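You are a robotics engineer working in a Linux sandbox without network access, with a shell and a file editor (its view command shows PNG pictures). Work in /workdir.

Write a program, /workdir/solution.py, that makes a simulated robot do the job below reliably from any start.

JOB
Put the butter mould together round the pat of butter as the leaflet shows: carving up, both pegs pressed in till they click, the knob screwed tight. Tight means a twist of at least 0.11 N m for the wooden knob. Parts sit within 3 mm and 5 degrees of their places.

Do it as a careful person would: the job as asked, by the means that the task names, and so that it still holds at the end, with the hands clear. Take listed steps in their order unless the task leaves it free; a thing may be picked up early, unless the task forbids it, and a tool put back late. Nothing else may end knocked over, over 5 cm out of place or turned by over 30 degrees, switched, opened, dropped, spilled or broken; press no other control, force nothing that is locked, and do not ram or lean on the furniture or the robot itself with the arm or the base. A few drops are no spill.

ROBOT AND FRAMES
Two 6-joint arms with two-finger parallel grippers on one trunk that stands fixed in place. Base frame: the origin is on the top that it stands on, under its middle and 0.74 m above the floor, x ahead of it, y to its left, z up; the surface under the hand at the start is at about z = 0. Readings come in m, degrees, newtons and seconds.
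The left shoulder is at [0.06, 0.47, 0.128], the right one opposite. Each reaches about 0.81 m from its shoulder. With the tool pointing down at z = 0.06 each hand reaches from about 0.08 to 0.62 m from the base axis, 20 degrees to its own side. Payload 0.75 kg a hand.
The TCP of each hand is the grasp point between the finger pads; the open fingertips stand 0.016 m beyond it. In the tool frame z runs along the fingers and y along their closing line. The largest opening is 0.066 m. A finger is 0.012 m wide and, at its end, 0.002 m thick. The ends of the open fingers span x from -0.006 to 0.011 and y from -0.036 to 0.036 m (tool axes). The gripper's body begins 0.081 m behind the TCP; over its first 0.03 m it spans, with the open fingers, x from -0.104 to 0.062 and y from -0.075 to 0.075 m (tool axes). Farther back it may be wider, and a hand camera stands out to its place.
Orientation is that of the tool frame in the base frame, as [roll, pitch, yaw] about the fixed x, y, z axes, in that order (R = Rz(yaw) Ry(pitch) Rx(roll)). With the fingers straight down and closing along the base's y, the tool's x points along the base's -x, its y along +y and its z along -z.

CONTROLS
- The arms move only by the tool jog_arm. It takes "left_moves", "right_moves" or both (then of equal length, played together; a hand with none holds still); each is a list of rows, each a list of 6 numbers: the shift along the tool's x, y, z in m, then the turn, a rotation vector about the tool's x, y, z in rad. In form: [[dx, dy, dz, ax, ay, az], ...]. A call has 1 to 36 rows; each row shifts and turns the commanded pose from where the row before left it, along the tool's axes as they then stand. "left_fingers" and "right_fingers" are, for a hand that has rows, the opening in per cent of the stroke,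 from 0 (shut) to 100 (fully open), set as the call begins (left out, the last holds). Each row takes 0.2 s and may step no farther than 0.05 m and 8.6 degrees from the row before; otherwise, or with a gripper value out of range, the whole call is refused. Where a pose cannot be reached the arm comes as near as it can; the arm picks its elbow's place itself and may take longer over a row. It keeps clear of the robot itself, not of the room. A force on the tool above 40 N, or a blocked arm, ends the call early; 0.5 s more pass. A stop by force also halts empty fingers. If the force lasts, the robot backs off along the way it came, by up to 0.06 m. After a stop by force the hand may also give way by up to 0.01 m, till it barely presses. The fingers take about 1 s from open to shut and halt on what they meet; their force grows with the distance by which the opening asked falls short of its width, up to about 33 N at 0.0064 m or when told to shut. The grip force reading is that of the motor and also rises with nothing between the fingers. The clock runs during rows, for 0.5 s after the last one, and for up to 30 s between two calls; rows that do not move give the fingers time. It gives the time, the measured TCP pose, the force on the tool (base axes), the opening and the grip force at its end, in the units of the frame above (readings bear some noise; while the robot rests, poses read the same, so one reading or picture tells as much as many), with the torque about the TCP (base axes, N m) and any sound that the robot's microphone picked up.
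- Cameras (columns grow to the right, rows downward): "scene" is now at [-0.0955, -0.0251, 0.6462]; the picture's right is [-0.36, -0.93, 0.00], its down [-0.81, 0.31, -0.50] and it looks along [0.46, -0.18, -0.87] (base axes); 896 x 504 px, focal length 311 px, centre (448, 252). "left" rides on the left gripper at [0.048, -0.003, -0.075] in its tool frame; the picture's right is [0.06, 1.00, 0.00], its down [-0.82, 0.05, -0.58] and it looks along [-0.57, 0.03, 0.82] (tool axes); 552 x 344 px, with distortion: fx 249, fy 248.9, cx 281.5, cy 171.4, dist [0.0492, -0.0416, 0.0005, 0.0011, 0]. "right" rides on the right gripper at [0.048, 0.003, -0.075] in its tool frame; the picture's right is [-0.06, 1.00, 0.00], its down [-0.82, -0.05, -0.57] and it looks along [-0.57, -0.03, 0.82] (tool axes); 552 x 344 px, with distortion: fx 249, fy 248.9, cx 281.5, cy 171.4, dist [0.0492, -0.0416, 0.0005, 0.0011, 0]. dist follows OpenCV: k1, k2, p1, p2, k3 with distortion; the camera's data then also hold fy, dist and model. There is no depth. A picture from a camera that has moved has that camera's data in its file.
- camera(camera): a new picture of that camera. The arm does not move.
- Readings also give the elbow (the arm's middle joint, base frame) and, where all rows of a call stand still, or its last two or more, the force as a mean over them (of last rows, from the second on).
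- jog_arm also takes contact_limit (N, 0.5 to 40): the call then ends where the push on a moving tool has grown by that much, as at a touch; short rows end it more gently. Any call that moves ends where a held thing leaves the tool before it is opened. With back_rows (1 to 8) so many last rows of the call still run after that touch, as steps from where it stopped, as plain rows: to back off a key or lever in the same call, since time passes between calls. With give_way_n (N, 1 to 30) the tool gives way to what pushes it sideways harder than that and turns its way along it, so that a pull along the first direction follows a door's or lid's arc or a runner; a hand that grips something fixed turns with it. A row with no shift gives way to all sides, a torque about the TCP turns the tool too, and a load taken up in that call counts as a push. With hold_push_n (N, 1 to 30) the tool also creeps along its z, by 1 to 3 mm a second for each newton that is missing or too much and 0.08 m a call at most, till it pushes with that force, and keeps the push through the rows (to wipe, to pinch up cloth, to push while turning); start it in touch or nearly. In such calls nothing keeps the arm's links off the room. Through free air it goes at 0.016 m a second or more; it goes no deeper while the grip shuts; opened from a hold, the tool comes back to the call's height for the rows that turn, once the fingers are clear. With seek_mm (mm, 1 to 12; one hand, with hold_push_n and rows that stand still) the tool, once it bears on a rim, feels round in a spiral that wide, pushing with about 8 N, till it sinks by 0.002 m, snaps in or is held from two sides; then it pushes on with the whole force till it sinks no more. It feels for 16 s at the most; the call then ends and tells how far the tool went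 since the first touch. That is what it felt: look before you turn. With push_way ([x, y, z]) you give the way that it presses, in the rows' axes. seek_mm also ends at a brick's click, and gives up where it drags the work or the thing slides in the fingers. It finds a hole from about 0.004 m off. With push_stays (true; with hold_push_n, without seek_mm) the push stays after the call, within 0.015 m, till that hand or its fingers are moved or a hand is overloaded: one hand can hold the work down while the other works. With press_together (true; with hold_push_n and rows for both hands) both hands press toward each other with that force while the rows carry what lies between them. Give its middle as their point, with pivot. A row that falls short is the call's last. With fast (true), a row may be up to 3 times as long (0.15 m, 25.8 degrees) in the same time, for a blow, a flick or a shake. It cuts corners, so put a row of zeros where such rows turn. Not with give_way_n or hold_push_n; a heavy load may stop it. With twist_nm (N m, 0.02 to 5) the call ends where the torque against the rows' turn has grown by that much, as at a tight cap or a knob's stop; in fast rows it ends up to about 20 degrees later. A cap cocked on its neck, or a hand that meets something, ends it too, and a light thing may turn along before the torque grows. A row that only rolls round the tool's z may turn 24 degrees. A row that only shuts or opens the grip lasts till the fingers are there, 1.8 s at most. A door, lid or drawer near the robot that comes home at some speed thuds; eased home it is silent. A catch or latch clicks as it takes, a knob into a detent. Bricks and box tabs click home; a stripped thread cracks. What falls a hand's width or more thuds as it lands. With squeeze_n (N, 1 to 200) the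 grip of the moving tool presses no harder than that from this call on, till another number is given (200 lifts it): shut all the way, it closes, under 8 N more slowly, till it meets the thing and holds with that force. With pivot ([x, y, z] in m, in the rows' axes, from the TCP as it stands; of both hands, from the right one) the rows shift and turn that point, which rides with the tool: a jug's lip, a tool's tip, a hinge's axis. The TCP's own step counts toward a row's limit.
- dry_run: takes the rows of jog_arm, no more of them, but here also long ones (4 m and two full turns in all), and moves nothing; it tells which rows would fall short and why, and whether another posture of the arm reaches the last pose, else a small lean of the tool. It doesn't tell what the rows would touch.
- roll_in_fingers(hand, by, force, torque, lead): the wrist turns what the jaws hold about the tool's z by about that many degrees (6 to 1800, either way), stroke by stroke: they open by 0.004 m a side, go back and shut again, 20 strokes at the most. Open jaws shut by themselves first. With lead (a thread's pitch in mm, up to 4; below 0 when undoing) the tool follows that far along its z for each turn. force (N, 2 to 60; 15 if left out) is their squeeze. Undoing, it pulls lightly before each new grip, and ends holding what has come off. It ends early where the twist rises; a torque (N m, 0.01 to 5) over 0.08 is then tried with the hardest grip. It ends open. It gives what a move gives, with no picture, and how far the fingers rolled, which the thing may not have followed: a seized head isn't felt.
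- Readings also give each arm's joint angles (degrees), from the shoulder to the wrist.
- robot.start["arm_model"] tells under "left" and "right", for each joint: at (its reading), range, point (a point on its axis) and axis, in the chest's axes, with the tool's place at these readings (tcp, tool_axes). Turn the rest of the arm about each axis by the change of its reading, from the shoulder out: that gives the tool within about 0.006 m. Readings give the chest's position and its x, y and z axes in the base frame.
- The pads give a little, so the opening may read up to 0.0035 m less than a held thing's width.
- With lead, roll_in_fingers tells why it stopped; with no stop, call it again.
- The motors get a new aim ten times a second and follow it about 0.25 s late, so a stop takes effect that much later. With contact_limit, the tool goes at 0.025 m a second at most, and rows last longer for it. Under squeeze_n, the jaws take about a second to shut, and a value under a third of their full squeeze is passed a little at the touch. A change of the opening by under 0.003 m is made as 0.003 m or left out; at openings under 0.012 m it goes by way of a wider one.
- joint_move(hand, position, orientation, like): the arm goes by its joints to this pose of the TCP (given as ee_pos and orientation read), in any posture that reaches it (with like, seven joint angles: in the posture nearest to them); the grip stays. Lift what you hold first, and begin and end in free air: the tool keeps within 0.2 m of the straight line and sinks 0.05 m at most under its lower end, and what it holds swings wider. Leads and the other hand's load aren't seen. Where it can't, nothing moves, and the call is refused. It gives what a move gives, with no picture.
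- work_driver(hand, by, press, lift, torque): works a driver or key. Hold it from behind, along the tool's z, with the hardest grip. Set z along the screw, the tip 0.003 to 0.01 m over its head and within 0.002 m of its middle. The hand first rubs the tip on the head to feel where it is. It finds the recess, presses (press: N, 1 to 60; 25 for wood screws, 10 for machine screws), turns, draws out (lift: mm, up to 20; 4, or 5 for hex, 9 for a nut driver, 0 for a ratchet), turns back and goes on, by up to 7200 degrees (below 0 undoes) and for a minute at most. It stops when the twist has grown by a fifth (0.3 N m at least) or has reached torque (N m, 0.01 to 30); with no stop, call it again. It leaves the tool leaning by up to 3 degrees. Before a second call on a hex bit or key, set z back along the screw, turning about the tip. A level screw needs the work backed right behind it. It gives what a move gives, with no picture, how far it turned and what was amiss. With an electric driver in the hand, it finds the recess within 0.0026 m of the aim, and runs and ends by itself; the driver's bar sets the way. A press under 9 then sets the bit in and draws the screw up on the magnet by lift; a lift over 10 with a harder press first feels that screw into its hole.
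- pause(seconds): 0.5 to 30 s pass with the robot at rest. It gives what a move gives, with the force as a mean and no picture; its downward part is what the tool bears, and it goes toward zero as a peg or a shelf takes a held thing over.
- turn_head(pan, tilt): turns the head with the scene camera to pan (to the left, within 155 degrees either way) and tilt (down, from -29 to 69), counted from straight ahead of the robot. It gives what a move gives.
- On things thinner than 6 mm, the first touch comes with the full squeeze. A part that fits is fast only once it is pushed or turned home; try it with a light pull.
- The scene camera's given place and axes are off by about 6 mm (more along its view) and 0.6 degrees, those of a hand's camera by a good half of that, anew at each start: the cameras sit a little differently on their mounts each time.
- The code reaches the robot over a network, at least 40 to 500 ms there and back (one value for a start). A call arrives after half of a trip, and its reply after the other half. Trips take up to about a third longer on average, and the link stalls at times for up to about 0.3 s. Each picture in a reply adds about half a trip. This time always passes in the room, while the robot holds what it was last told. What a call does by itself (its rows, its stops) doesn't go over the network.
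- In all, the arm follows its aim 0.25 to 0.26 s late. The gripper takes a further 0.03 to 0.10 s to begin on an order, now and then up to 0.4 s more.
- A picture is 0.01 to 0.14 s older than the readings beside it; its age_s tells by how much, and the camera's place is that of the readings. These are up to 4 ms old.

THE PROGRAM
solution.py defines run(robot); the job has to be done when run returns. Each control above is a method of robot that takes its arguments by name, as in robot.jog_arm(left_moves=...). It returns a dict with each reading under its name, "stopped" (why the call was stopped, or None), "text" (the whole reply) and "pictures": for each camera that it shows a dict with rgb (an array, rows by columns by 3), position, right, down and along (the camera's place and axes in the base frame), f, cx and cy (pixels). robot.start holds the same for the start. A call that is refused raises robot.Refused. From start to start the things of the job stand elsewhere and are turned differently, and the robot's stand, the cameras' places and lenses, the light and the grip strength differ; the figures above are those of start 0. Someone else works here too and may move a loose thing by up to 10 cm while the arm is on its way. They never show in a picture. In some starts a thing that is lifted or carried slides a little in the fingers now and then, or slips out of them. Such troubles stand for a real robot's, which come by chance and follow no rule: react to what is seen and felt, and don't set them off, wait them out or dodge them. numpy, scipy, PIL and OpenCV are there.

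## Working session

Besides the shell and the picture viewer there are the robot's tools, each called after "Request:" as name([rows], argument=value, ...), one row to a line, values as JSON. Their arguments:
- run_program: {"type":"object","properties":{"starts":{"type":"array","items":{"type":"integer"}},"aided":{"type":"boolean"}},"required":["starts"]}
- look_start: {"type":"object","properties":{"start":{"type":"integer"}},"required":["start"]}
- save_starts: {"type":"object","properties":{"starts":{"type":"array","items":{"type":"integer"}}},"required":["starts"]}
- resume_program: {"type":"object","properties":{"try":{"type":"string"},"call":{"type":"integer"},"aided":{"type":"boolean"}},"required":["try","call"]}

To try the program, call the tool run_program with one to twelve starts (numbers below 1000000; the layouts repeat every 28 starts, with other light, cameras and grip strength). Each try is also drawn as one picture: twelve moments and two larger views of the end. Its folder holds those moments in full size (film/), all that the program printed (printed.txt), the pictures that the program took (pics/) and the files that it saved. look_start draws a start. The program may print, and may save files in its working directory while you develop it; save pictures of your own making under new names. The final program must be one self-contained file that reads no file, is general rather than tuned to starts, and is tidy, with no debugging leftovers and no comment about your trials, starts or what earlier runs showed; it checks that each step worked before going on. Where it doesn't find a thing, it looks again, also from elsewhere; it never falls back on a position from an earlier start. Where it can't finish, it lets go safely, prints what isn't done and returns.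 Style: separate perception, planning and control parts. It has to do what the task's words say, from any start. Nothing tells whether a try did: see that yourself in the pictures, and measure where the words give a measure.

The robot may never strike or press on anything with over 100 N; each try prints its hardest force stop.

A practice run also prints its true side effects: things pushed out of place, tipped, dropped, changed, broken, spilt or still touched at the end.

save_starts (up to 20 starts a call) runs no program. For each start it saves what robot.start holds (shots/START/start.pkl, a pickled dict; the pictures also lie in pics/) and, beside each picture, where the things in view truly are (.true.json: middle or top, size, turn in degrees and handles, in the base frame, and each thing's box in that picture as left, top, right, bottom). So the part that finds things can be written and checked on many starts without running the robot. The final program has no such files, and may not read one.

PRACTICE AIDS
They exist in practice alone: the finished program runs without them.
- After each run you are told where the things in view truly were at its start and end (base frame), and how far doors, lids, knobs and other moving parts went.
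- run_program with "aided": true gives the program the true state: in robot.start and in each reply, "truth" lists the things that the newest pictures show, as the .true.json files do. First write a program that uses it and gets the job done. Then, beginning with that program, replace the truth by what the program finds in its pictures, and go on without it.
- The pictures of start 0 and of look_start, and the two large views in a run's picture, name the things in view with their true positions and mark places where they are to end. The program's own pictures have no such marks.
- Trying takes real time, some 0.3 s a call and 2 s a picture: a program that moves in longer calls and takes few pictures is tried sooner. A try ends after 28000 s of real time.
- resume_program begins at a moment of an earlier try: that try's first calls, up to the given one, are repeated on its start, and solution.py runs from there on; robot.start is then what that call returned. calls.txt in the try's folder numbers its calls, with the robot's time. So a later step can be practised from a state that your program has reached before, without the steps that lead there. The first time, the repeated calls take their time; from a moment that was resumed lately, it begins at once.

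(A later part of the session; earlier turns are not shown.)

View /workdir/pics/a.png

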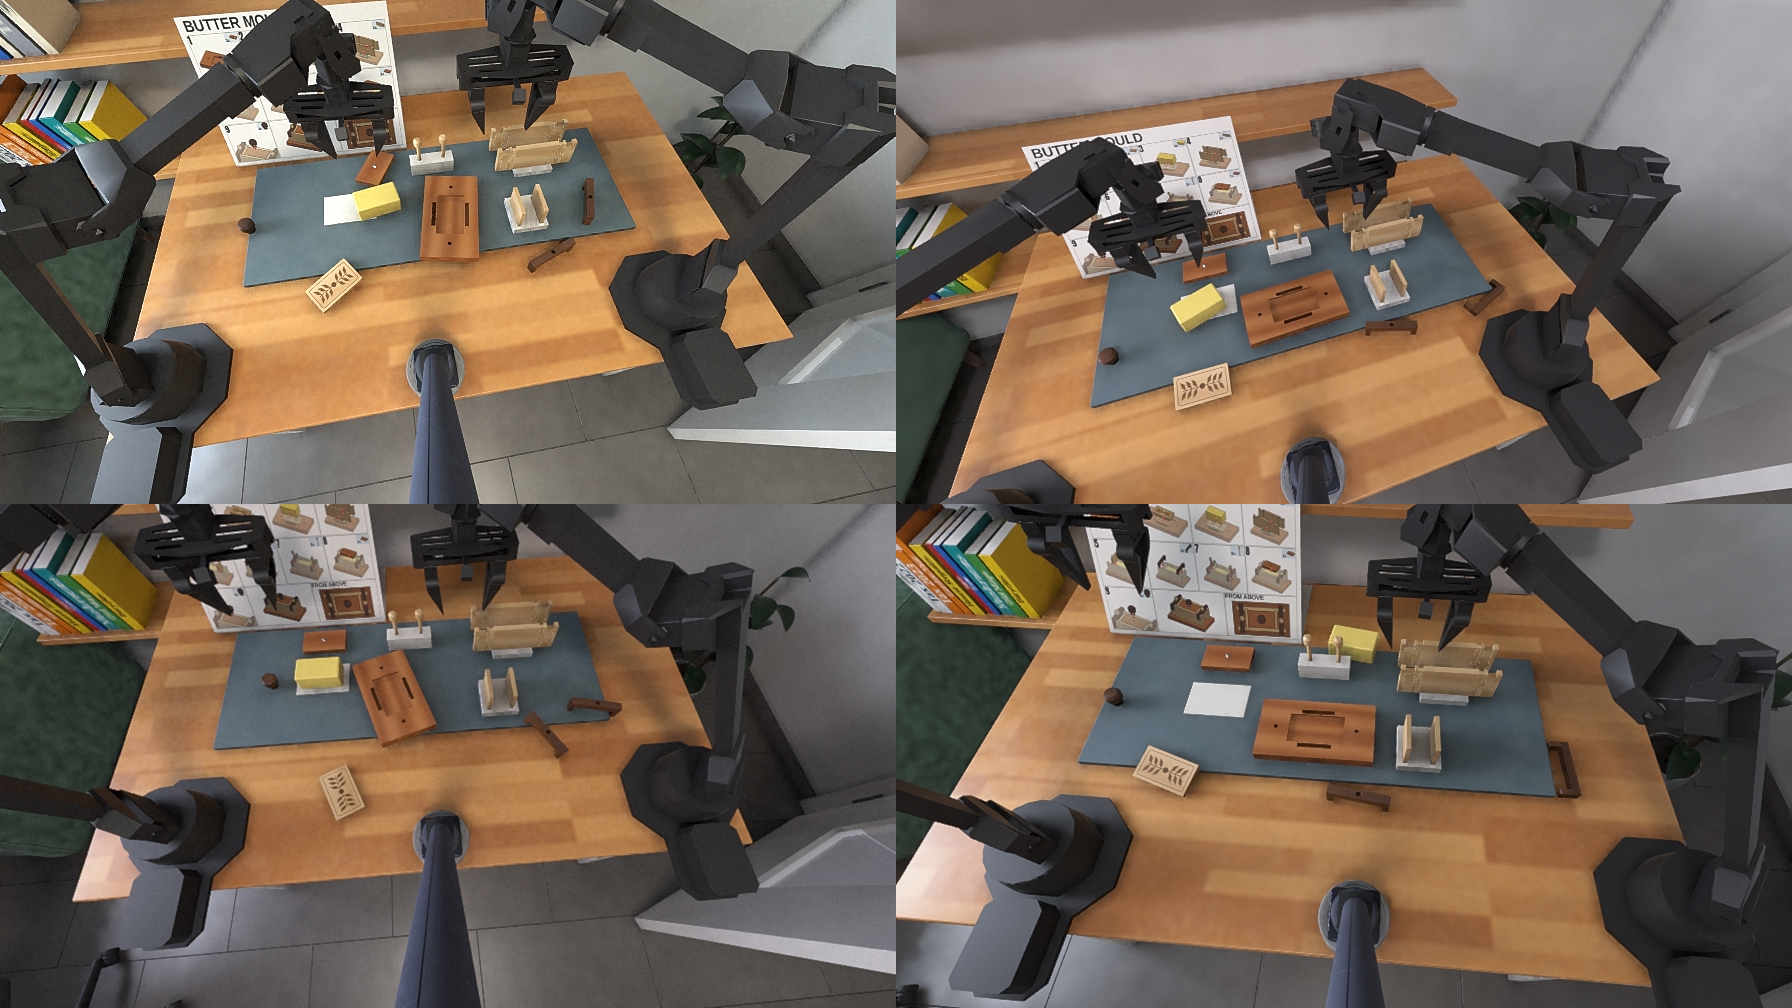

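```bash
cd /workdir; mkdir -p dev; cat > dev/head.py <<'EOF'
import numpy as np, pickle, os, sys, time
from scipy.spatial.transform import Rotation as Rot
np.set_printoptions(precision=4, suppress=True, linewidth=170)
def pose(r,h):
    T=np.eye(4); T[:3,:3]=Rot.from_euler('xyz',r[h+'_orientation'],degrees=True).as_matrix(); T[:3,3]=r[h+'_ee_pos']; return T
def mk(p,yaw=0,pitch=0,roll=0):
    T=np.eye(4); T[:3,:3]=Rot.from_euler('ZYX',[yaw,-pitch,roll],degrees=True).as_matrix()@np.diag([-1.,1,-1]); T[:3,3]=p; return T
def rows_between(A,B,step=0.04,ang=7.5):
    rv=Rot.from_matrix(A[:3,:3].T@B[:3,:3]).as_rotvec(); d=B[:3,3]-A[:3,3]
    n=int(max(1,np.ceil(np.linalg.norm(d)/step),np.ceil(np.degrees(np.linalg.norm(rv))/ang)))
    out=[]
    for i in range(n):
        R=A[:3,:3]@Rot.from_rotvec(rv*i/n).as_matrix()
        out.append([float(x) for x in list(R.T@d/n)+list(rv/n)])
    return out
LOG=[]
class Bot:
    def __init__(s,robot): s.r=robot; s.last=robot.start
    def call(s,name,tag='',**k):
        r=getattr(s.r,name)(**k)
        LOG.append((name,tag,k,r))
        if 'left_ee_pos' in r: s.last=r
        return r
    def go(s,h,T,tag='',**k):
        rows=rows_between(pose(s.last,h),T)
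        r=s.call('jog_arm',tag,**{h+'_moves':rows},**k)
        P=pose(r,h)
        print(tag,h,'err',(P[:3,3]-T[:3,3])*1000,np.degrees(Rot.from_matrix(P[:3,:3]@T[:3,:3].T).as_rotvec()),r['stopped'],r[h+'_wrist_force'],list(r.get('pictures',{})), r['clock'])
        return r
    def save(s):
        pickle.dump((s.r.start,LOG),open('log.pkl','wb'))
EOF
cat dev/head.py > solution.py; cat >> solution.py <<'EOF'
def run(robot):
    b=Bot(robot)
    print(os.getcwd(), os.path.exists('/workdir/dev'), os.cpu_count(), [x for x in dir(robot) if x[0]!='_'])
    try:
        r=b.call('jog_arm',left_moves=[[0,0,0,0,0,0]]); print(r['text']); print(r.keys())
        for i in range(3):
            r=b.call('jog_arm',left_moves=[[0,0,0,0,0,0]]); print(r['left_ee_pos'],r['clock'])
        for i in range(3):
            r=b.call('jog_arm',left_moves=[[0,0,-0.001,0,0,0]]); print(r['left_ee_pos'],r['clock'])
        # leaflet: centre 0.645,0.21,0.133
        b.go('left',mk([0.42,0.21,0.25],0,20),'leaf'); b.call('camera','leaf',camera='left')
        for y in (0.11,0.21,0.31):
            for x,z in ((0.56,0.24),(0.52,0.18),(0.49,0.12)):
                b.go('left',mk([x,y,z],0,15),'leaf'); r=b.call('camera','leaf',camera='left')
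        print(r['text'],r.keys())
        b.go('left',mk([0.35,0.3,0.25]),'back')
        print(b.call('dry_run',left_moves=[[0,0,-0.05,0,0,0],[-1,0,0,0,0,0]]))
    finally:
        b.save()
EOF
```

```text
(no output)
```

Request:
run_program(starts=[0], aided=true)

```text
start 0: the program ran to its end; ended at 23 s after 29 calls; force stops 0; side effects: none; picture: runs/004_start0/film.png
truly, at the start (base frame, m): butter mould base middle [0.315, -0.06, 0.022], turned -90.0 degrees; carved print block middle [0.235, 0.264, 0.018], turned 169.0 degrees; butter pat middle [0.385, 0.116, 0.034], turned 1.0 degrees; grooved side board middle [0.423, -0.295, 0.052], turned -90.0 degrees; grooved side board middle [0.487, -0.295, 0.052], turned -90.0 degrees; end board middle [0.295, -0.221, 0.043], turned -90.0 degrees; end board middle [0.295, -0.269, 0.043], turned -90.0 degrees; clamp yoke middle [0.19, -0.256, 0.023], turned 128.0 degrees; clamp yoke middle [0.272, -0.431, 0.029], turned 172.0 degrees; press plate middle [0.48, 0.14, 0.022], turned -90.0 degrees; locking peg middle [0.465, -0.032, 0.06], turned -90.0 degrees; locking peg middle [0.465, -0.088, 0.06], turned -90.0 degrees; wooden knob middle [0.401, 0.306, 0.028], turned -9.0 degrees; work board middle [0.38, -0.06, 0.024], turned -90.0 degrees; butter mould leaflet middle [0.645, 0.21, 0.133], turned -90.0 degrees
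truly, at the end (base frame, m): butter mould base middle [0.315, -0.06, 0.022], turned -90.0 degrees; carved print block middle [0.235, 0.264, 0.018], turned 169.0 degrees; butter pat middle [0.385, 0.116, 0.034], turned 1.0 degrees; grooved side board middle [0.423, -0.295, 0.052], turned -90.0 degrees; grooved side board middle [0.487, -0.295, 0.052], turned -90.0 degrees; end board middle [0.295, -0.221, 0.043], turned -90.0 degrees; end board middle [0.295, -0.269, 0.043], turned -90.0 degrees; clamp yoke middle [0.19, -0.256, 0.023], turned 128.0 degrees; clamp yoke middle [0.272, -0.431, 0.029], turned 172.0 degrees; press plate middle [0.48, 0.14, 0.022], turned -90.0 degrees; locking peg middle [0.465, -0.032, 0.06], turned -90.0 degrees; locking peg middle [0.465, -0.088, 0.06], turned -90.0 degrees; wooden knob middle [0.401, 0.306, 0.028], turned -9.0 degrees; work board middle [0.38, -0.06, 0.024], turned -90.0 degrees; butter mould leaflet middle [0.645, 0.21, 0.133], turned -90.0 degrees
joint 5 at its end (1 is at the shoulder); short by 0.839 m and 0.0 degrees; no clear posture reaches the last pose from here)', 'left hand would fall short': 'row 2 (row 2: joint 5 at its end (1 is at the shoulder); short by 0.839 m and 0.0 degrees; no clear posture reaches the last pose from here)', 'truth': [{'name': 'butter mould base', 'centre': [0.315, -0.06, 0.022], 'size': [0.21, 0.12, 0.02], 'yaw': -90.0, 'tilt': 0, 'foot_top_z': [0.012, 0.032]}, {'name': 'carved print block', 'centre': [0.235, 0.264, 0.018], 'size': [0.099, 0.059, 0.012], 'yaw': 169.0, 'tilt': 0, 'foot_top_z': [0.012, 0.024]}, {'name': 'butter pat', 'centre': [0.385, 0.116, 0.034], 'size': [0.094, 0.054, 0.04], 'yaw': 1.0, 'tilt': 0, 'foot_top_z': [0.014, 0.054]}, {'name': 'grooved side board',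 'centre': [0.423, -0.295, 0.052], 'size': [0.18, 0.012, 0.073], 'yaw': -90.0, 'tilt': 0, 'foot_top_z': [0.015, 0.088]}, {'name': 'grooved side board', 'centre': [0.487, -0.295, 0.052], 'size': [0.18, 0.012, 0.073], 'yaw': -90.0, 'tilt': 0, 'foot_top_z': [0.015, 0.088]}, {'name': 'end board', 'centre': [0.295, -0.221, 0.043], 'size': [0.008, 0.069, 0.062], 'yaw': -90.0, 'tilt': 0, 'foot_top_z': [0.012, 0.074]}, {'name': 'end board', 'centre': [0.295, -0.269, 0.043], 'size': [0.008, 0.069, 0.062], 'yaw': -90.0, 'tilt': 0, 'foot_top_z': [0.012, 0.074]}, {'name': 'clamp yoke', 'centre': [0.19, -0.256, 0.023], 'size': [0.016, 0.106, 0.034], 'yaw': 128.0, 'tilt': 7, 'foot_top_z': [0.0, 0.047]}, {'name': 'clamp yoke', 'centre': [0.272, -0.431, 0.029], 'size': [0.016, 0.106, 0.034], 'yaw': 172.0, 'tilt': 0, 'foot_top_z': [0.012, 0.046]}, {'name': 'press plate', 'centre': [0.48, 0.14, 0.022], 'size': [0.098, 0.058, 0.02], 'yaw': -90.0, 'tilt': 0, 'foot_top_z': [0.012, 0.032]}, {'name': 'locking peg', 'centre': [0.465, -0.032, 0.06], 'size': [0.018, 0.018, 0.096], 'yaw': -90.0, 'tilt': 0, 'foot_top_z': [0.012, 0.109]}, {'name': 'locking peg', 'centre': [0.465, -0.088, 0.06], 'size': [0.018, 0.018, 0.096], 'yaw': -90.0, 'tilt': 0, 'foot_top_z': [0.012, 0.109]}, {'name': 'wooden knob', 'centre': [0.401, 0.306, 0.028], 'size': [0.032, 0.032, 0.032], 'yaw': -9.0, 'tilt': 0, 'foot_top_z': [0.012, 0.044]}, {'name': 'work board', 'centre': [0.38, -0.06, 0.024], 'size': [0.84, 0.31, 0.047], 'yaw': -90.0, 'tilt': 0, 'foot_top_z': [0.0, 0.047]}, {'name': 'butter mould leaflet', 'centre': [0.645, 0.21, 0.133], 'size': [0.42, 0.193, 0.265], 'yaw': -90.0, 'tilt': 0, 'foot_top_z': [0.0, 0.265]}], 'pictures': {}}
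```

```bash
cd /workdir; ls runs/004_start0 runs/004_start0/pics runs/004_start0/film; cut -c1-400 runs/004_start0/printed.txt | head -120; cat runs/004_start0/calls.txt | head -12
```

```text
runs/004_start0:
calls.txt
film
film.png
log.pkl
pics
printed.txt
solution.py

runs/004_start0/film:
00_0s.png
01_0s.png
02_5s.png
03_5s.png
04_11s.png
05_11s.png
06_16s.png
07_16s.png
08_23s.png
09_23s.png
10_23s.png
11_23s.png

runs/004_start0/pics:
000_left.json
000_left.png
000_right.json
000_right.png
000_scene.json
000_scene.png
010_left.json
010_left.png
012_left.json
012_left.png
015_left.json
015_left.png
017_left.json
017_left.png
019_left.json
019_left.png
021_left.json
021_left.png
024_left.json
024_left.png
026_left.json
026_left.png
028_left.json
028_left.png
030_left.json
030_left.png
/workdir/runs/004_start0 True 2 ['Refused', 'start']
clock: 0.8
left_ee_pos: [0.3312, 0.1202, 0.2263]
left_orientation: [179.3, -0.5, 179.8]
left_wrist_force: [-0.3, 0.1, 0.7]
left_mean force: [0.16, 0.33, -0.35]
left_moment: [-0.12, -0.01, -0.02]
left_opening: 0.066
left_grasp_force: 0.0
left_joint angles: [52.2, 17.5, 0.0, 66.9, 0.0, 96.5, 51.9]
left_elbow: [0.15, 0.3541, 0.3959]
right_ee_pos: [0.3593, -0.2118, 0.2267]
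right_orientation: [-179.4, -0.6, -179.7]
right_wrist_force: [-0.9, -1.1, -1.5]
right_mean force: [-0.77, -0.98, -0.68]
right_moment: [0.04, 0.02, -0.01]
right_opening: 0.066
right_grasp_force: 0.0
right_joint angles: [40.8, 7.6, 0.0, 80.7, 0.0, 92.6, 40.5]
right_elbow: [0.1348, -0.4059, 0.418]
left joints allow a turn about the tool's z of: [220.0, -120.0]
chest position: [-0.0001, -0.0001, 0.1281]
chest axes: [[1.0, 0.0, 0.0], [0.0, 1.0, 0.0], [0.0, 0.0, 1.0]]
head pan, tilt: [-21.2, 60.3]
dict_keys(['stopped', 'text', 'clock', 'left_ee_pos', 'left_orientation', 'left_wrist_force', 'left_mean force', 'left_moment', 'left_opening', 'left_grasp_force', 'left_joint angles', 'left_elbow', 'right_ee_pos', 'right_orientation', 'right_wrist_force', 'right_mean force', 'right_moment', 'right_opening', 'right_grasp_force', 'right_joint angles', 'right_elbow', "left joints allow a turn about 
[0.3311, 0.1202, 0.2263] 1.6
[0.3311, 0.1202, 0.2263] 2.5
[0.3311, 0.1202, 0.2263] 3.3
[0.3311, 0.1202, 0.2263] 4.2
[0.3306, 0.1207, 0.2263] 5.0
[0.3307, 0.1207, 0.2278] 5.9
leaf left err [ 0.4 -1.3 -3.6] [-0.001  1.1    0.1  ] None [8.3, -7.7, 4.0] [] 7.3
leaf left err [-41.6  27.6  10.9] [-0.4844 -2.3991 -0.3395] None [-4.6, 3.8, -1.6] [] 9.4
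leaf left err [0.6 2.4 2. ] [0.0966 0.2    0.0257] None [-4.1, 3.5, 1.1] [] 10.6
leaf left err [  0.3  -1.3 -16.7] [ 0.9722  1.2974 -0.0521] None [13.5, -12.9, -1.0] [] 11.8
leaf left err [-2.6  5.  13.2] [-1.0511 -1.1083  0.6051] None [-13.2, 8.5, -7.0] [] 13.7
leaf left err [ -0.1  -2.3 -11. ] [ 0.5863  1.3979 -0.2518] None [14.0, -10.0, 1.6] [] 15.2
leaf left err [1.  0.1 0.6] [-0.1929 -0.2002  0.0479] None [10.9, -7.2, -0.3] [] 16.5
leaf left err [-4.3  0.7  8.9] [-0.5752 -1.401   0.0376] None [-10.1, 4.2, -5.7] [] 18.3
leaf left err [ 2.4  0.5 -7.8] [ 0.2934  1.4995 -0.1261] None [12.2, -4.3, 1.7] [] 19.6
leaf left err [ 0.7 -1.3  1.5] [ 0.0002 -0.2     0.1   ] None [11.1, -4.6, -0.1] [] 20.8
taken dict_keys(['stopped', 'text', 'taken', 'truth', 'pictures'])
back left err [-1.8  2.2 -3.1] [ 0.1992 -0.9002 -0.0984] None [1.2, -0.3, -3.6] [] 22.7
{'stopped': None, 'text': 'left hand would fall short: row 2 (row 2: joint 5 at its end (1 is at the shoulder); short by 0.839 m and 0.0 degrees; no clear posture reaches the last pose from here)', 'left hand would fall short': 'row 2 (row 2: joint 5 at its end (1 is at the shoulder); short by 0.839 m and 0.0 degrees; no clear posture reaches the last pose from here)', 'truth': [{'name': 'butter m
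1 0.8 s jog_arm
2 1.6 s jog_arm
3 2.5 s jog_arm
4 3.3 s jog_arm
5 4.2 s jog_arm
6 5.0 s jog_arm
7 5.9 s jog_arm
8 7.3 s jog_arm
9 7.5 s camera
10 9.4 s jog_arm
11 9.5 s camera
12 10.6 s jog_arm
```

View /workdir/runs/004_start0/film.png

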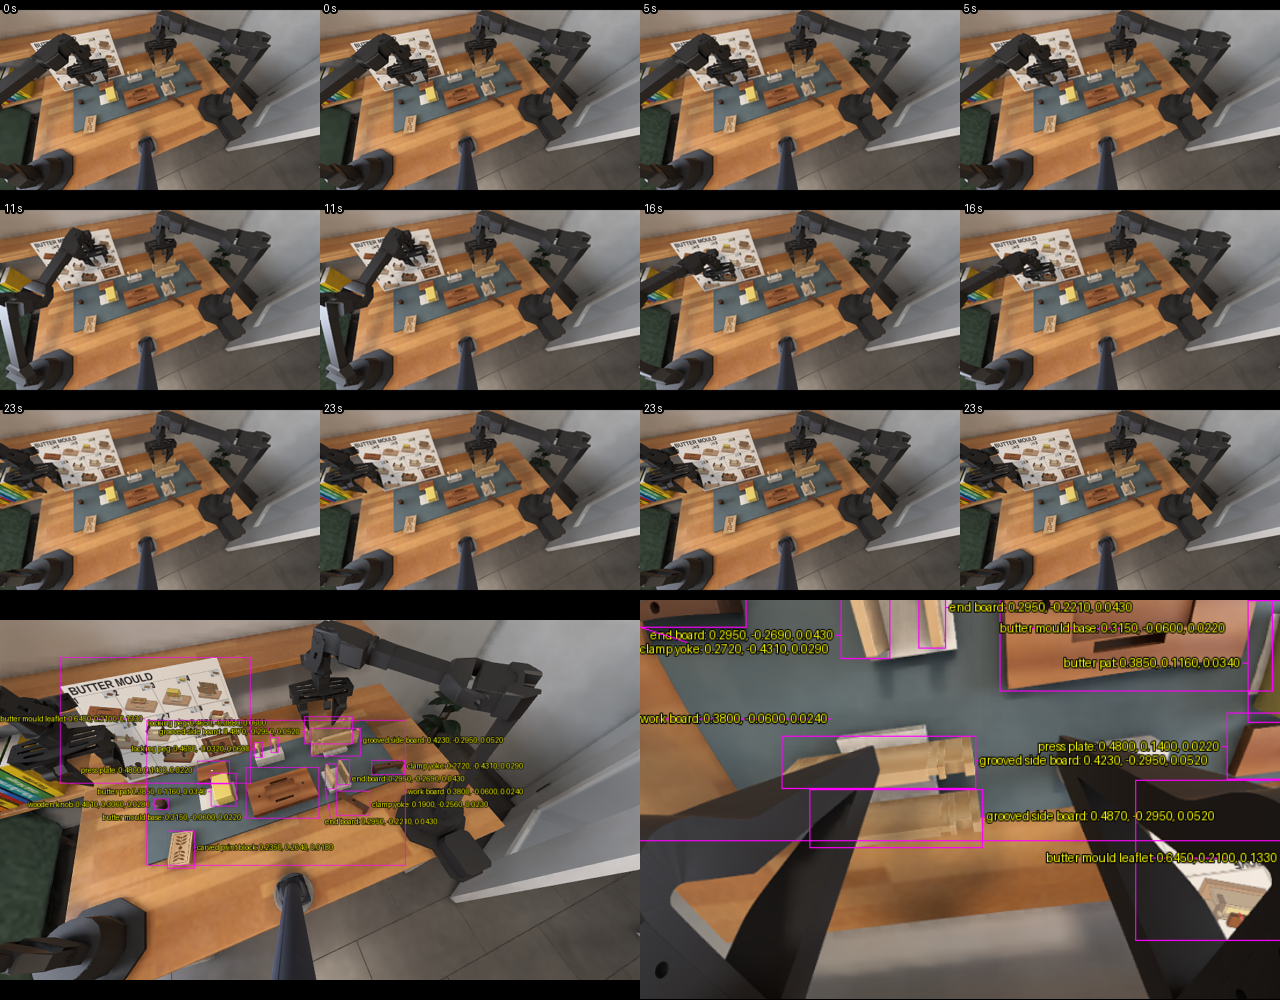

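```bash
cd /workdir; cat > dev/mont.py <<'EOF'
import sys
from PIL import Image, ImageDraw
# usage: mont.py out cols scale rot files...
out,cols,sc,rot=sys.argv[1],int(sys.argv[2]),float(sys.argv[3]),int(sys.argv[4])
ims=[]
for f in sys.argv[5:]:
    m=Image.open(f).convert('RGB').rotate(rot); m=m.resize((int(m.width*sc),int(m.height*sc)),Image.LANCZOS)
    ImageDraw.Draw(m).text((3,3),f.split('/')[-1],fill=(255,255,0)); ims.append(m)
w=max(m.width for m in ims);h=max(m.height for m in ims)
W=Image.new('RGB',(w*cols,h*((len(ims)+cols-1)//cols)))
for i,m in enumerate(ims): W.paste(m,((i%cols)*w,(i//cols)*h))
W.save(out)
EOF
P=runs/004_start0/pics; python3 dev/mont.py pics/a.png 3 1.15 180 $P/024_left.png $P/019_left.png $P/012_left.png $P/028_left.png $P/021_left.png $P/015_left.png $P/030_left.png $P/026_left.png $P/017_left.png
```

```text
(no output)
```

View /workdir/pics/a.png

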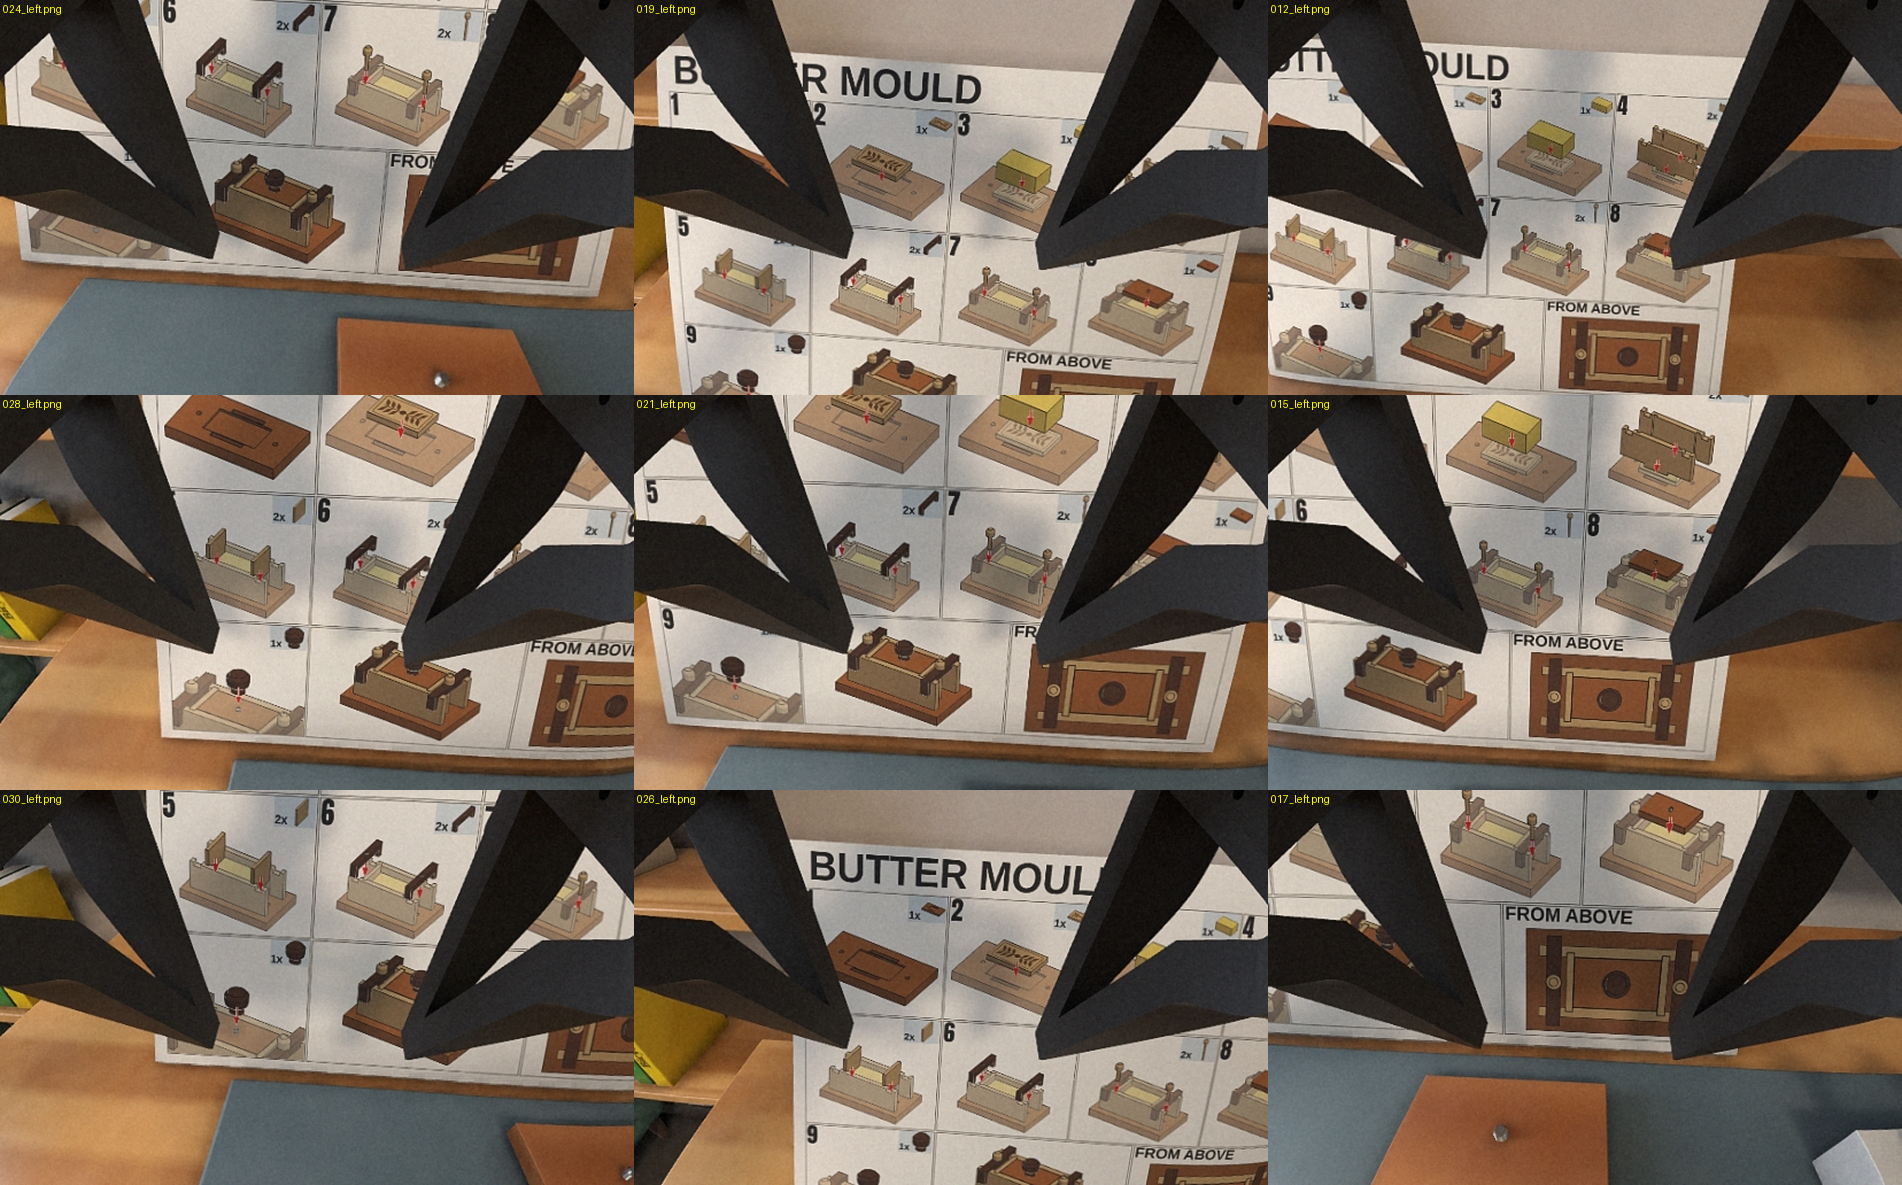

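```bash
cd /workdir; python3 -c "
from PIL import Image
P='runs/004_start0/pics/'
def c(f,box,s): 
    m=Image.open(P+f).rotate(180).crop(box); return m.resize((int(m.width*s),int(m.height*s)),Image.BICUBIC)
ims=[c('017_left.png',(210,105,370,225),4),c('021_left.png',(325,205,485,325),4),c('024_left.png',(165,120,325,240),4),c('024_left.png',(140,10,300,130),4),c('015_left.png',(280,0,440,120),4),c('030_left.png',(140,10,300,130),4)]
W=Image.new('RGB',(1920,960))
for i,m in enumerate(ims): W.paste(m,((i%3)*640,(i//3)*480))
W.save('pics/a.png')
"
```

```text
(no output)
```

View /workdir/pics/a.png

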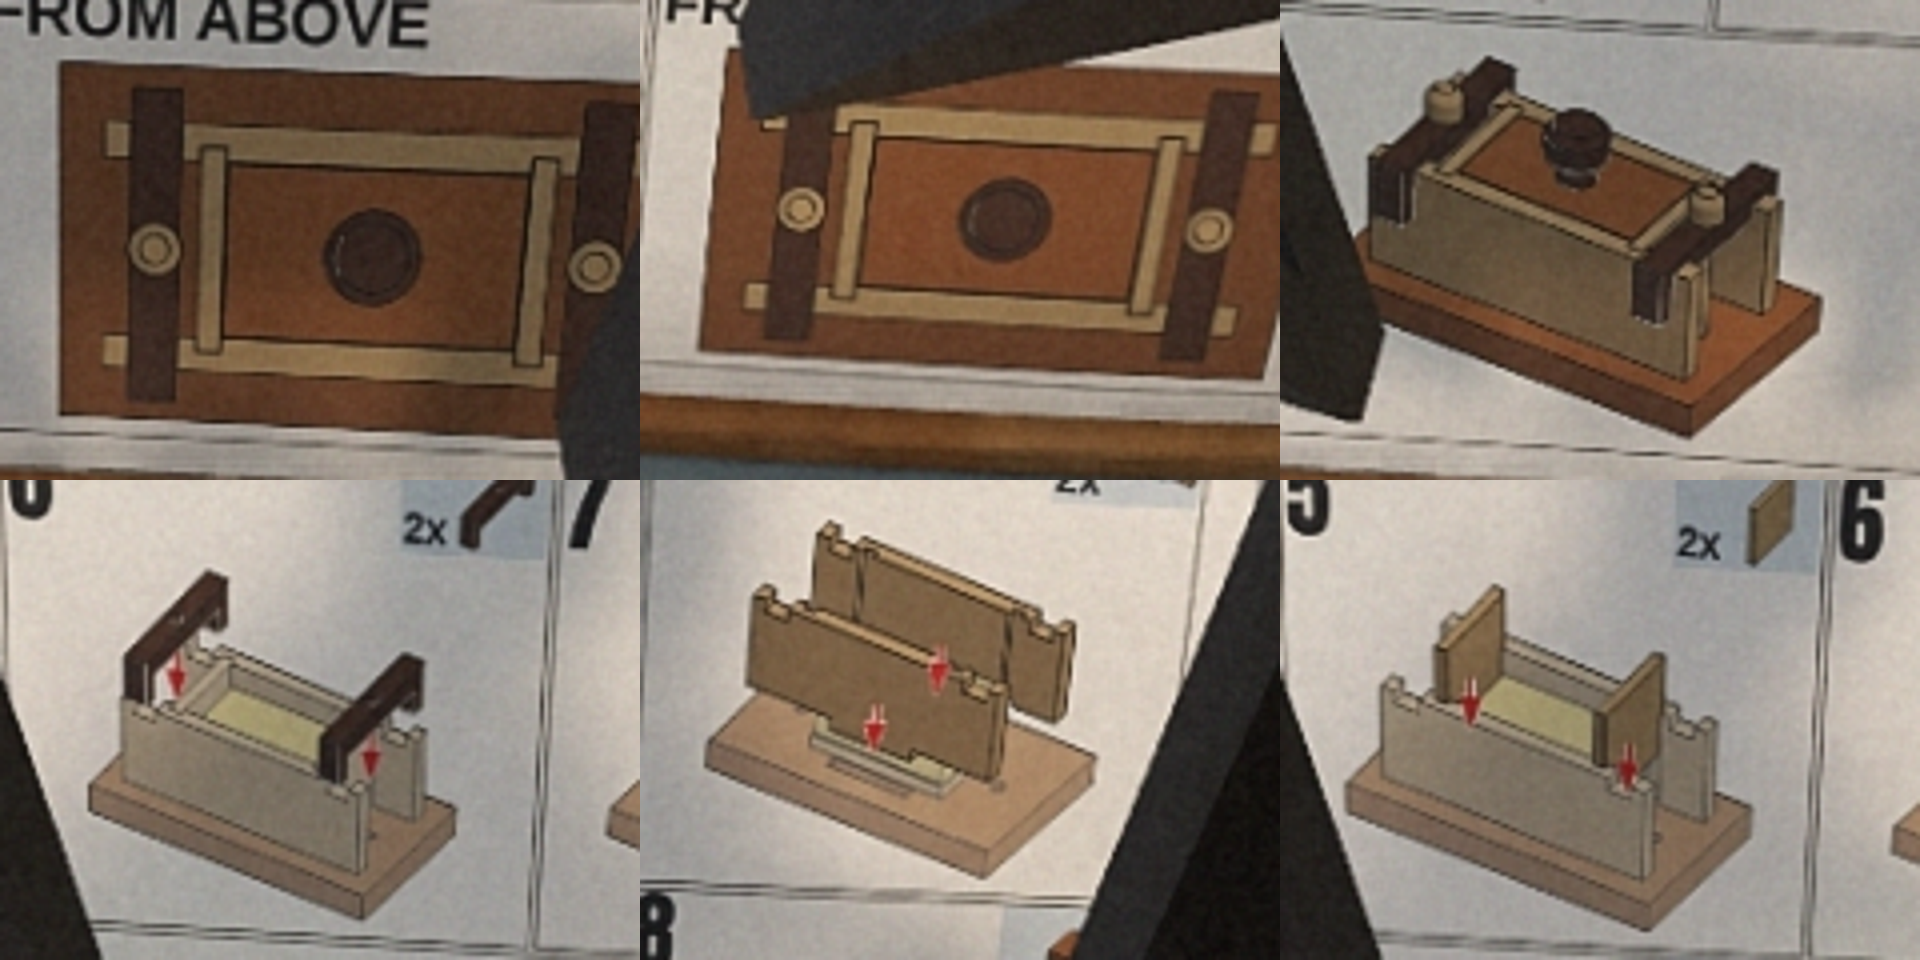

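```bash
cd /workdir; cat > dev/kin.py <<'EOF'
import numpy as np
from scipy.spatial.transform import Rotation as Rot
np.set_printoptions(precision=4, suppress=True, linewidth=170)
SH={'left':np.array([0.06,0.47,0.128]),'right':np.array([0.06,-0.47,0.128])}
L1=np.hypot(0.3,0.05955); A1=np.arctan2(0.05955,0.3); L2=0.3; L3=0.1998
LO=np.radians([-175,-104,2,-175,-105,-175]); HI=np.radians([175,70,178,175,126,175])
def Rx(a): c,s=np.cos(a),np.sin(a); return np.array([[1,0,0],[0,c,-s],[0,s,c]])
def Ry(a): c,s=np.cos(a),np.sin(a); return np.array([[c,0,s],[0,1,0],[-s,0,c]])
def Rz(a): c,s=np.cos(a),np.sin(a); return np.array([[c,-s,0],[s,c,0],[0,0,1]])
def SE(R=np.eye(3),p=(0,0,0)):
    T=np.eye(4); T[:3,:3]=R; T[:3,3]=p; return T
def inv(T): return SE(T[:3,:3].T,-T[:3,:3].T@T[:3,3])
# q in a common convention (right arm's signs)
def fk_all(h,q):
    R1=Rz(q[0]); R2=R1@Ry(q[1]); e=SH[h]+R2@np.array([0.05955,0,0.3])
    R3=R2@Ry(q[2]); w=e+R3[:,2]*L2
    R4=R3@Rz(q[3]); R5=R4@Ry(q[4]); R6=R5@Rz(q[5])
    return SE(R6,w+R6[:,2]*L3),[SH[h],SH[h],e,e,w,w],[np.array([0,0,1.]),R1[:,1],R1[:,1],R3[:,2],R4[:,1],R5[:,2]]
def fk(h,q): return fk_all(h,q)[0]
def qread(r,h):
    a=np.radians(np.delete(r[h+'_joint angles'],2))
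    return a*([-1,1,1,-1,1,-1] if h=='left' else 1)
def ik(h,T,margin=0):
    w=T[:3,3]-T[:3,2]*L3-SH[h]; rho=np.hypot(w[0],w[1]); d=np.hypot(rho,w[2])
    c=(d*d-L1*L1-L2*L2)/(2*L1*L2)
    if abs(c)>1: return None
    b=np.arccos(c); q1=np.arctan2(w[1],w[0])
    q2=np.arctan2(rho,w[2])-np.arctan2(L2*np.sin(b),L1+L2*np.cos(b))-A1; q3=b+A1
    M=(Rz(q1)@Ry(q2+q3)).T@T[:3,:3]
    q5=np.arccos(np.clip(M[2,2],-1,1)); q4=np.arctan2(M[1,2],M[0,2]); q6=np.arctan2(M[2,1],-M[2,0])
    q=np.array([q1,q2,q3,q4,q5,q6])
    if np.any(q<LO+margin) or np.any(q>HI-margin): return None
    return q
def pose(r,h):
    return SE(Rot.from_euler('xyz',r[h+'_orientation'],degrees=True).as_matrix(),r[h+'_ee_pos'])
def campose(p):
    R=np.array([p['right'],p['down'],p['along']]).T; U,_,V=np.linalg.svd(R); return SE(U@V,p['position'])
def mk(p,yaw=0,pitch=0,roll=0):
    return SE(Rot.from_euler('ZYX',[yaw,-pitch,roll],degrees=True).as_matrix()@np.diag([-1.,1,-1]),p)
def rv(R): return Rot.from_matrix(R).as_rotvec()
def err(A,B): return np.r_[(A[:3,3]-B[:3,3])*1000,np.degrees(rv(A[:3,:3]@B[:3,:3].T))]
EOF
cd dev; python3 -c "
from kin import *
import pickle
st,L=pickle.load(open('../runs/004_start0/log.pkl','rb'))
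last=st
for n,t,k,r in L:
    if 'left_ee_pos' in r:
        last=r
        for h in ('left',):
            print(err(fk(h,qread(r,h)),pose(r,h)), np.degrees(ik(h,pose(r,h))-qread(r,h)))
    if n=='camera':
        X=inv(pose(last,'left'))@campose(r['pictures']['left']); print('   cam',X[:3,3],np.degrees(rv(X[:3,:3])))
for s in range(8):
    st=pickle.load(open(f'../shots/{s}/start.pkl','rb'))
    for h in ('left','right'):
        X=inv(pose(st,h))@campose(st['pictures'][h]); p=st['pictures'][h]; print(s,h,X[:3,3],np.degrees(rv(X[:3,:3])),p['f'],p['fy'],p['cx'],p['cy'],p['dist'], err(fk(h,qread(st,h)),pose(st,h))[:3])
    p=st['pictures']['scene'];print(p['position'],p['f'],p['cx'],p['cy'],st['head pan, tilt'])
"
```

```text
[-0.0282  0.2074 -0.5924  0.0085  0.0553 -0.0966] [-0.0301  0.0223 -0.1474  0.0368  0.0845 -0.1231]
[ 0.0718  0.2074 -0.5924  0.0086  0.0553  0.0034] [-0.0409  0.0084 -0.1266  0.0381  0.0776 -0.0338]
[ 0.0718  0.2074 -0.5924  0.0086  0.0553  0.0034] [-0.0409  0.0084 -0.1266  0.0381  0.0776 -0.0338]
[ 0.0718  0.2074 -0.5924  0.0086  0.0553  0.0034] [-0.0409  0.0084 -0.1266  0.0381  0.0776 -0.0338]
[ 0.0718  0.2074 -0.5924  0.0086  0.0553  0.0034] [-0.0409  0.0084 -0.1266  0.0381  0.0776 -0.0338]
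[ 0.3265  0.0236 -0.0656 -0.013   0.0171 -0.0956] [-0.0439 -0.0397  0.0466  0.0191 -0.0071 -0.1377]
[ 0.1284  0.1501 -0.003  -0.0125  0.1171 -0.0956] [-0.0691 -0.0395  0.0578  0.0981 -0.0799 -0.1546]
[ 0.0417 -0.0013  0.0316  0.0538 -0.0352 -0.0538] [ 0.02   -0.0044  0.0042 -0.0542 -0.0007 -0.0391]
   cam [ 0.0479 -0.003  -0.074 ] [-28.2548 -26.5048  83.6996]
[-0.4838 -0.3823  0.0729  0.0162  0.0927 -0.052 ] [ 0.0448 -0.4538  0.9333  0.0203 -0.5541 -0.0933]
   cam [ 0.0478 -0.0031 -0.0734] [-28.0968 -26.0505  83.6957]
[-0.4146 -0.1479 -0.1424  0.0464  0.0105 -0.0459] [ 0.0472  0.0813 -0.1787 -0.0272  0.0591  0.0043]
   cam [ 0.0476 -0.0033 -0.0742] [-28.1824 -26.529   83.5299]
[-0.1244 -0.2649  0.1585 -0.0038  0.0575 -0.0354] [ 0.0124 -0.0461  0.1212  0.0526 -0.1073 -0.0493]
   cam [ 0.0479 -0.0028 -0.0743] [-28.1839 -26.3486  83.5369]
[-0.1429 -0.1566  0.2865 -0.0547 -0.0031 -0.0124] [ 0.0047  0.0177  0.0258  0.0467 -0.015   0.0097]
   cam [ 0.0477 -0.0032 -0.0745] [-28.0277 -26.2725  83.6153]
[-0.1387  0.1669  0.2091  0.0507  0.0262 -0.0446] [ 0.0001  0.015   0.0192 -0.0176 -0.0767 -0.0564]
   cam [ 0.048  -0.0027 -0.0749] [-28.2072 -26.4077  83.5802]
[-0.2463  0.1285 -0.7245  0.0686  0.1215 -0.0467] [-0.0053 -0.0614 -0.0239  0.0294 -0.0444 -0.0683]
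   cam [ 0.048  -0.003  -0.0739] [-28.1284 -26.3939  83.5993]
[ 0.0663  0.2412  0.0078  0.0765  0.0347 -0.068 ] [-0.0137 -0.0436  0.0779 -0.0357 -0.0844 -0.1001]
   cam [ 0.0477 -0.003  -0.0745] [-28.0713 -26.3424  83.6327]
[ 0.034  -0.1354  0.4773 -0.0019 -0.0258 -0.1314] [ 0.0052  0.018   0.0607  0.0225 -0.0422 -0.1361]
   cam [ 0.0483 -0.0027 -0.0741] [-28.1251 -26.3958  83.617 ]
[ 0.4088 -0.0852  0.244   0.006  -0.0716 -0.0657] [-0.0034 -0.0205  0.0654 -0.0205  0.0252 -0.0621]
   cam [ 0.0481 -0.0026 -0.0739] [-28.211  -26.3864  83.6142]
[-0.2351 -0.073   0.1949  0.0134  0.0791 -0.0752] [ 0.0138 -0.0195  0.0595  0.0294 -0.1143 -0.0612]
0 left [ 0.0476 -0.0028 -0.0742] [-28.0989 -26.4392  83.5917] 249.0 248.9 281.5 171.4 [ 0.0492 -0.0416  0.0005  0.0011  0.    ] [-0.0282  0.3074 -0.5924]
0 right [ 0.0483  0.0038 -0.0747] [-26.8896 -28.4575  90.1958] 249.0 248.9 281.5 171.4 [ 0.0492 -0.0416  0.0005  0.0011  0.    ] [ 0.0412  0.1844 -0.0867]
[-0.0955 -0.0251  0.6462] 311.0 448.0 252.0 [-21.2, 60.3]
1 left [ 0.048  -0.0024 -0.0741] [-28.1278 -26.4219  83.5844] 249.0 248.9 281.5 171.4 [ 0.0492 -0.0416  0.0005  0.0011  0.    ] [ 0.5008  0.3506 -0.2133]
1 right [ 0.0482  0.002  -0.0746] [-26.8962 -28.5695  90.2088] 249.0 248.9 281.5 171.4 [ 0.0492 -0.0416  0.0005  0.0011  0.    ] [0.0365 0.4362 0.0337]
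[-0.0996  0.0144  0.6398] 317.1 448.0 252.0 [13.4, 65.8]
2 left [ 0.0483 -0.0027 -0.0746] [-28.1217 -26.3932  83.5873] 249.0 248.9 281.5 171.4 [ 0.0492 -0.0416  0.0005  0.0011  0.    ] [-0.1499  0.3124  0.1296]
2 right [ 0.0482  0.0025 -0.0745] [-26.9352 -28.478   90.1769] 249.0 248.9 281.5 171.4 [ 0.0492 -0.0416  0.0005  0.0011  0.    ] [-0.1072 -0.0623  0.1832]
[-0.0926  0.0055  0.6445] 411.0 448.0 252.0 [4.7, 61.6]
3 left [ 0.0479 -0.003  -0.0744] [-28.1892 -26.4685  83.5003] 249.0 248.9 281.5 171.4 [ 0.0492 -0.0416  0.0005  0.0011  0.    ] [ 0.2118  0.3579 -0.1212]
3 right [ 0.047   0.0031 -0.0743] [-27.0115 -28.5018  90.196 ] 249.0 248.9 281.5 171.4 [ 0.0492 -0.0416  0.0005  0.0011  0.    ] [-0.078  -0.2369 -0.0636]
[-0.0948 -0.0211  0.6454] 372.1 448.0 252.0 [-17.9, 60.9]
4 left [ 0.0482 -0.0023 -0.0745] [-27.9325 -26.4438  83.6453] 249.0 248.9 281.5 171.4 [ 0.0492 -0.0416  0.0005  0.0011  0.    ] [-0.4247  0.0372  0.0368]
4 right [ 0.0481  0.0019 -0.0745] [-26.8119 -28.5165  90.1703] 249.0 248.9 281.5 171.4 [ 0.0492 -0.0416  0.0005  0.0011  0.    ] [ 0.0213 -0.2216 -0.065 ]
[-0.0779  0.002   0.6616] 327.8 448.0 252.0 [1.4, 48.6]
5 left [ 0.0478 -0.0033 -0.0744] [-28.0726 -26.3474  83.6052] 249.0 248.9 281.5 171.4 [ 0.0492 -0.0416  0.0005  0.0011  0.    ] [0.0642 0.2824 0.196 ]
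5 right [ 0.0471  0.0033 -0.0745] [-26.9002 -28.4897  90.1187] 249.0 248.9 281.5 171.4 [ 0.0492 -0.0416  0.0005  0.0011  0.    ] [ 0.053  -0.3536 -0.462 ]
[-0.086  -0.0006  0.6511] 404.4 448.0 252.0 [-0.5, 56.3]
6 left [ 0.0478 -0.0034 -0.0745] [-27.9963 -26.3485  83.6435] 249.0 248.9 281.5 171.4 [ 0.0492 -0.0416  0.0005  0.0011  0.    ] [-0.2616 -0.1796 -0.3621]
6 right [ 0.0478  0.0038 -0.0746] [-26.8199 -28.4513  90.2417] 249.0 248.9 281.5 171.4 [ 0.0492 -0.0416  0.0005  0.0011  0.    ] [-0.2095  0.0925 -0.4776]
[-0.0846 -0.0204  0.656 ] 373.0 448.0 252.0 [-15.1, 52.6]
7 left [ 0.0483 -0.0026 -0.0742] [-28.015  -26.4151  83.5613] 249.0 248.9 281.5 171.4 [ 0.0492 -0.0416  0.0005  0.0011  0.    ] [ 0.1542 -0.0348 -0.0413]
7 right [ 0.0476  0.0017 -0.0747] [-26.8441 -28.5011  90.2177] 249.0 248.9 281.5 171.4 [ 0.0492 -0.0416  0.0005  0.0011  0.    ] [-0.0707 -0.1329 -0.143 ]
[-0.0906 -0.0001  0.6463] 393.2 448.0 252.0 [-0.1, 60.2]
```

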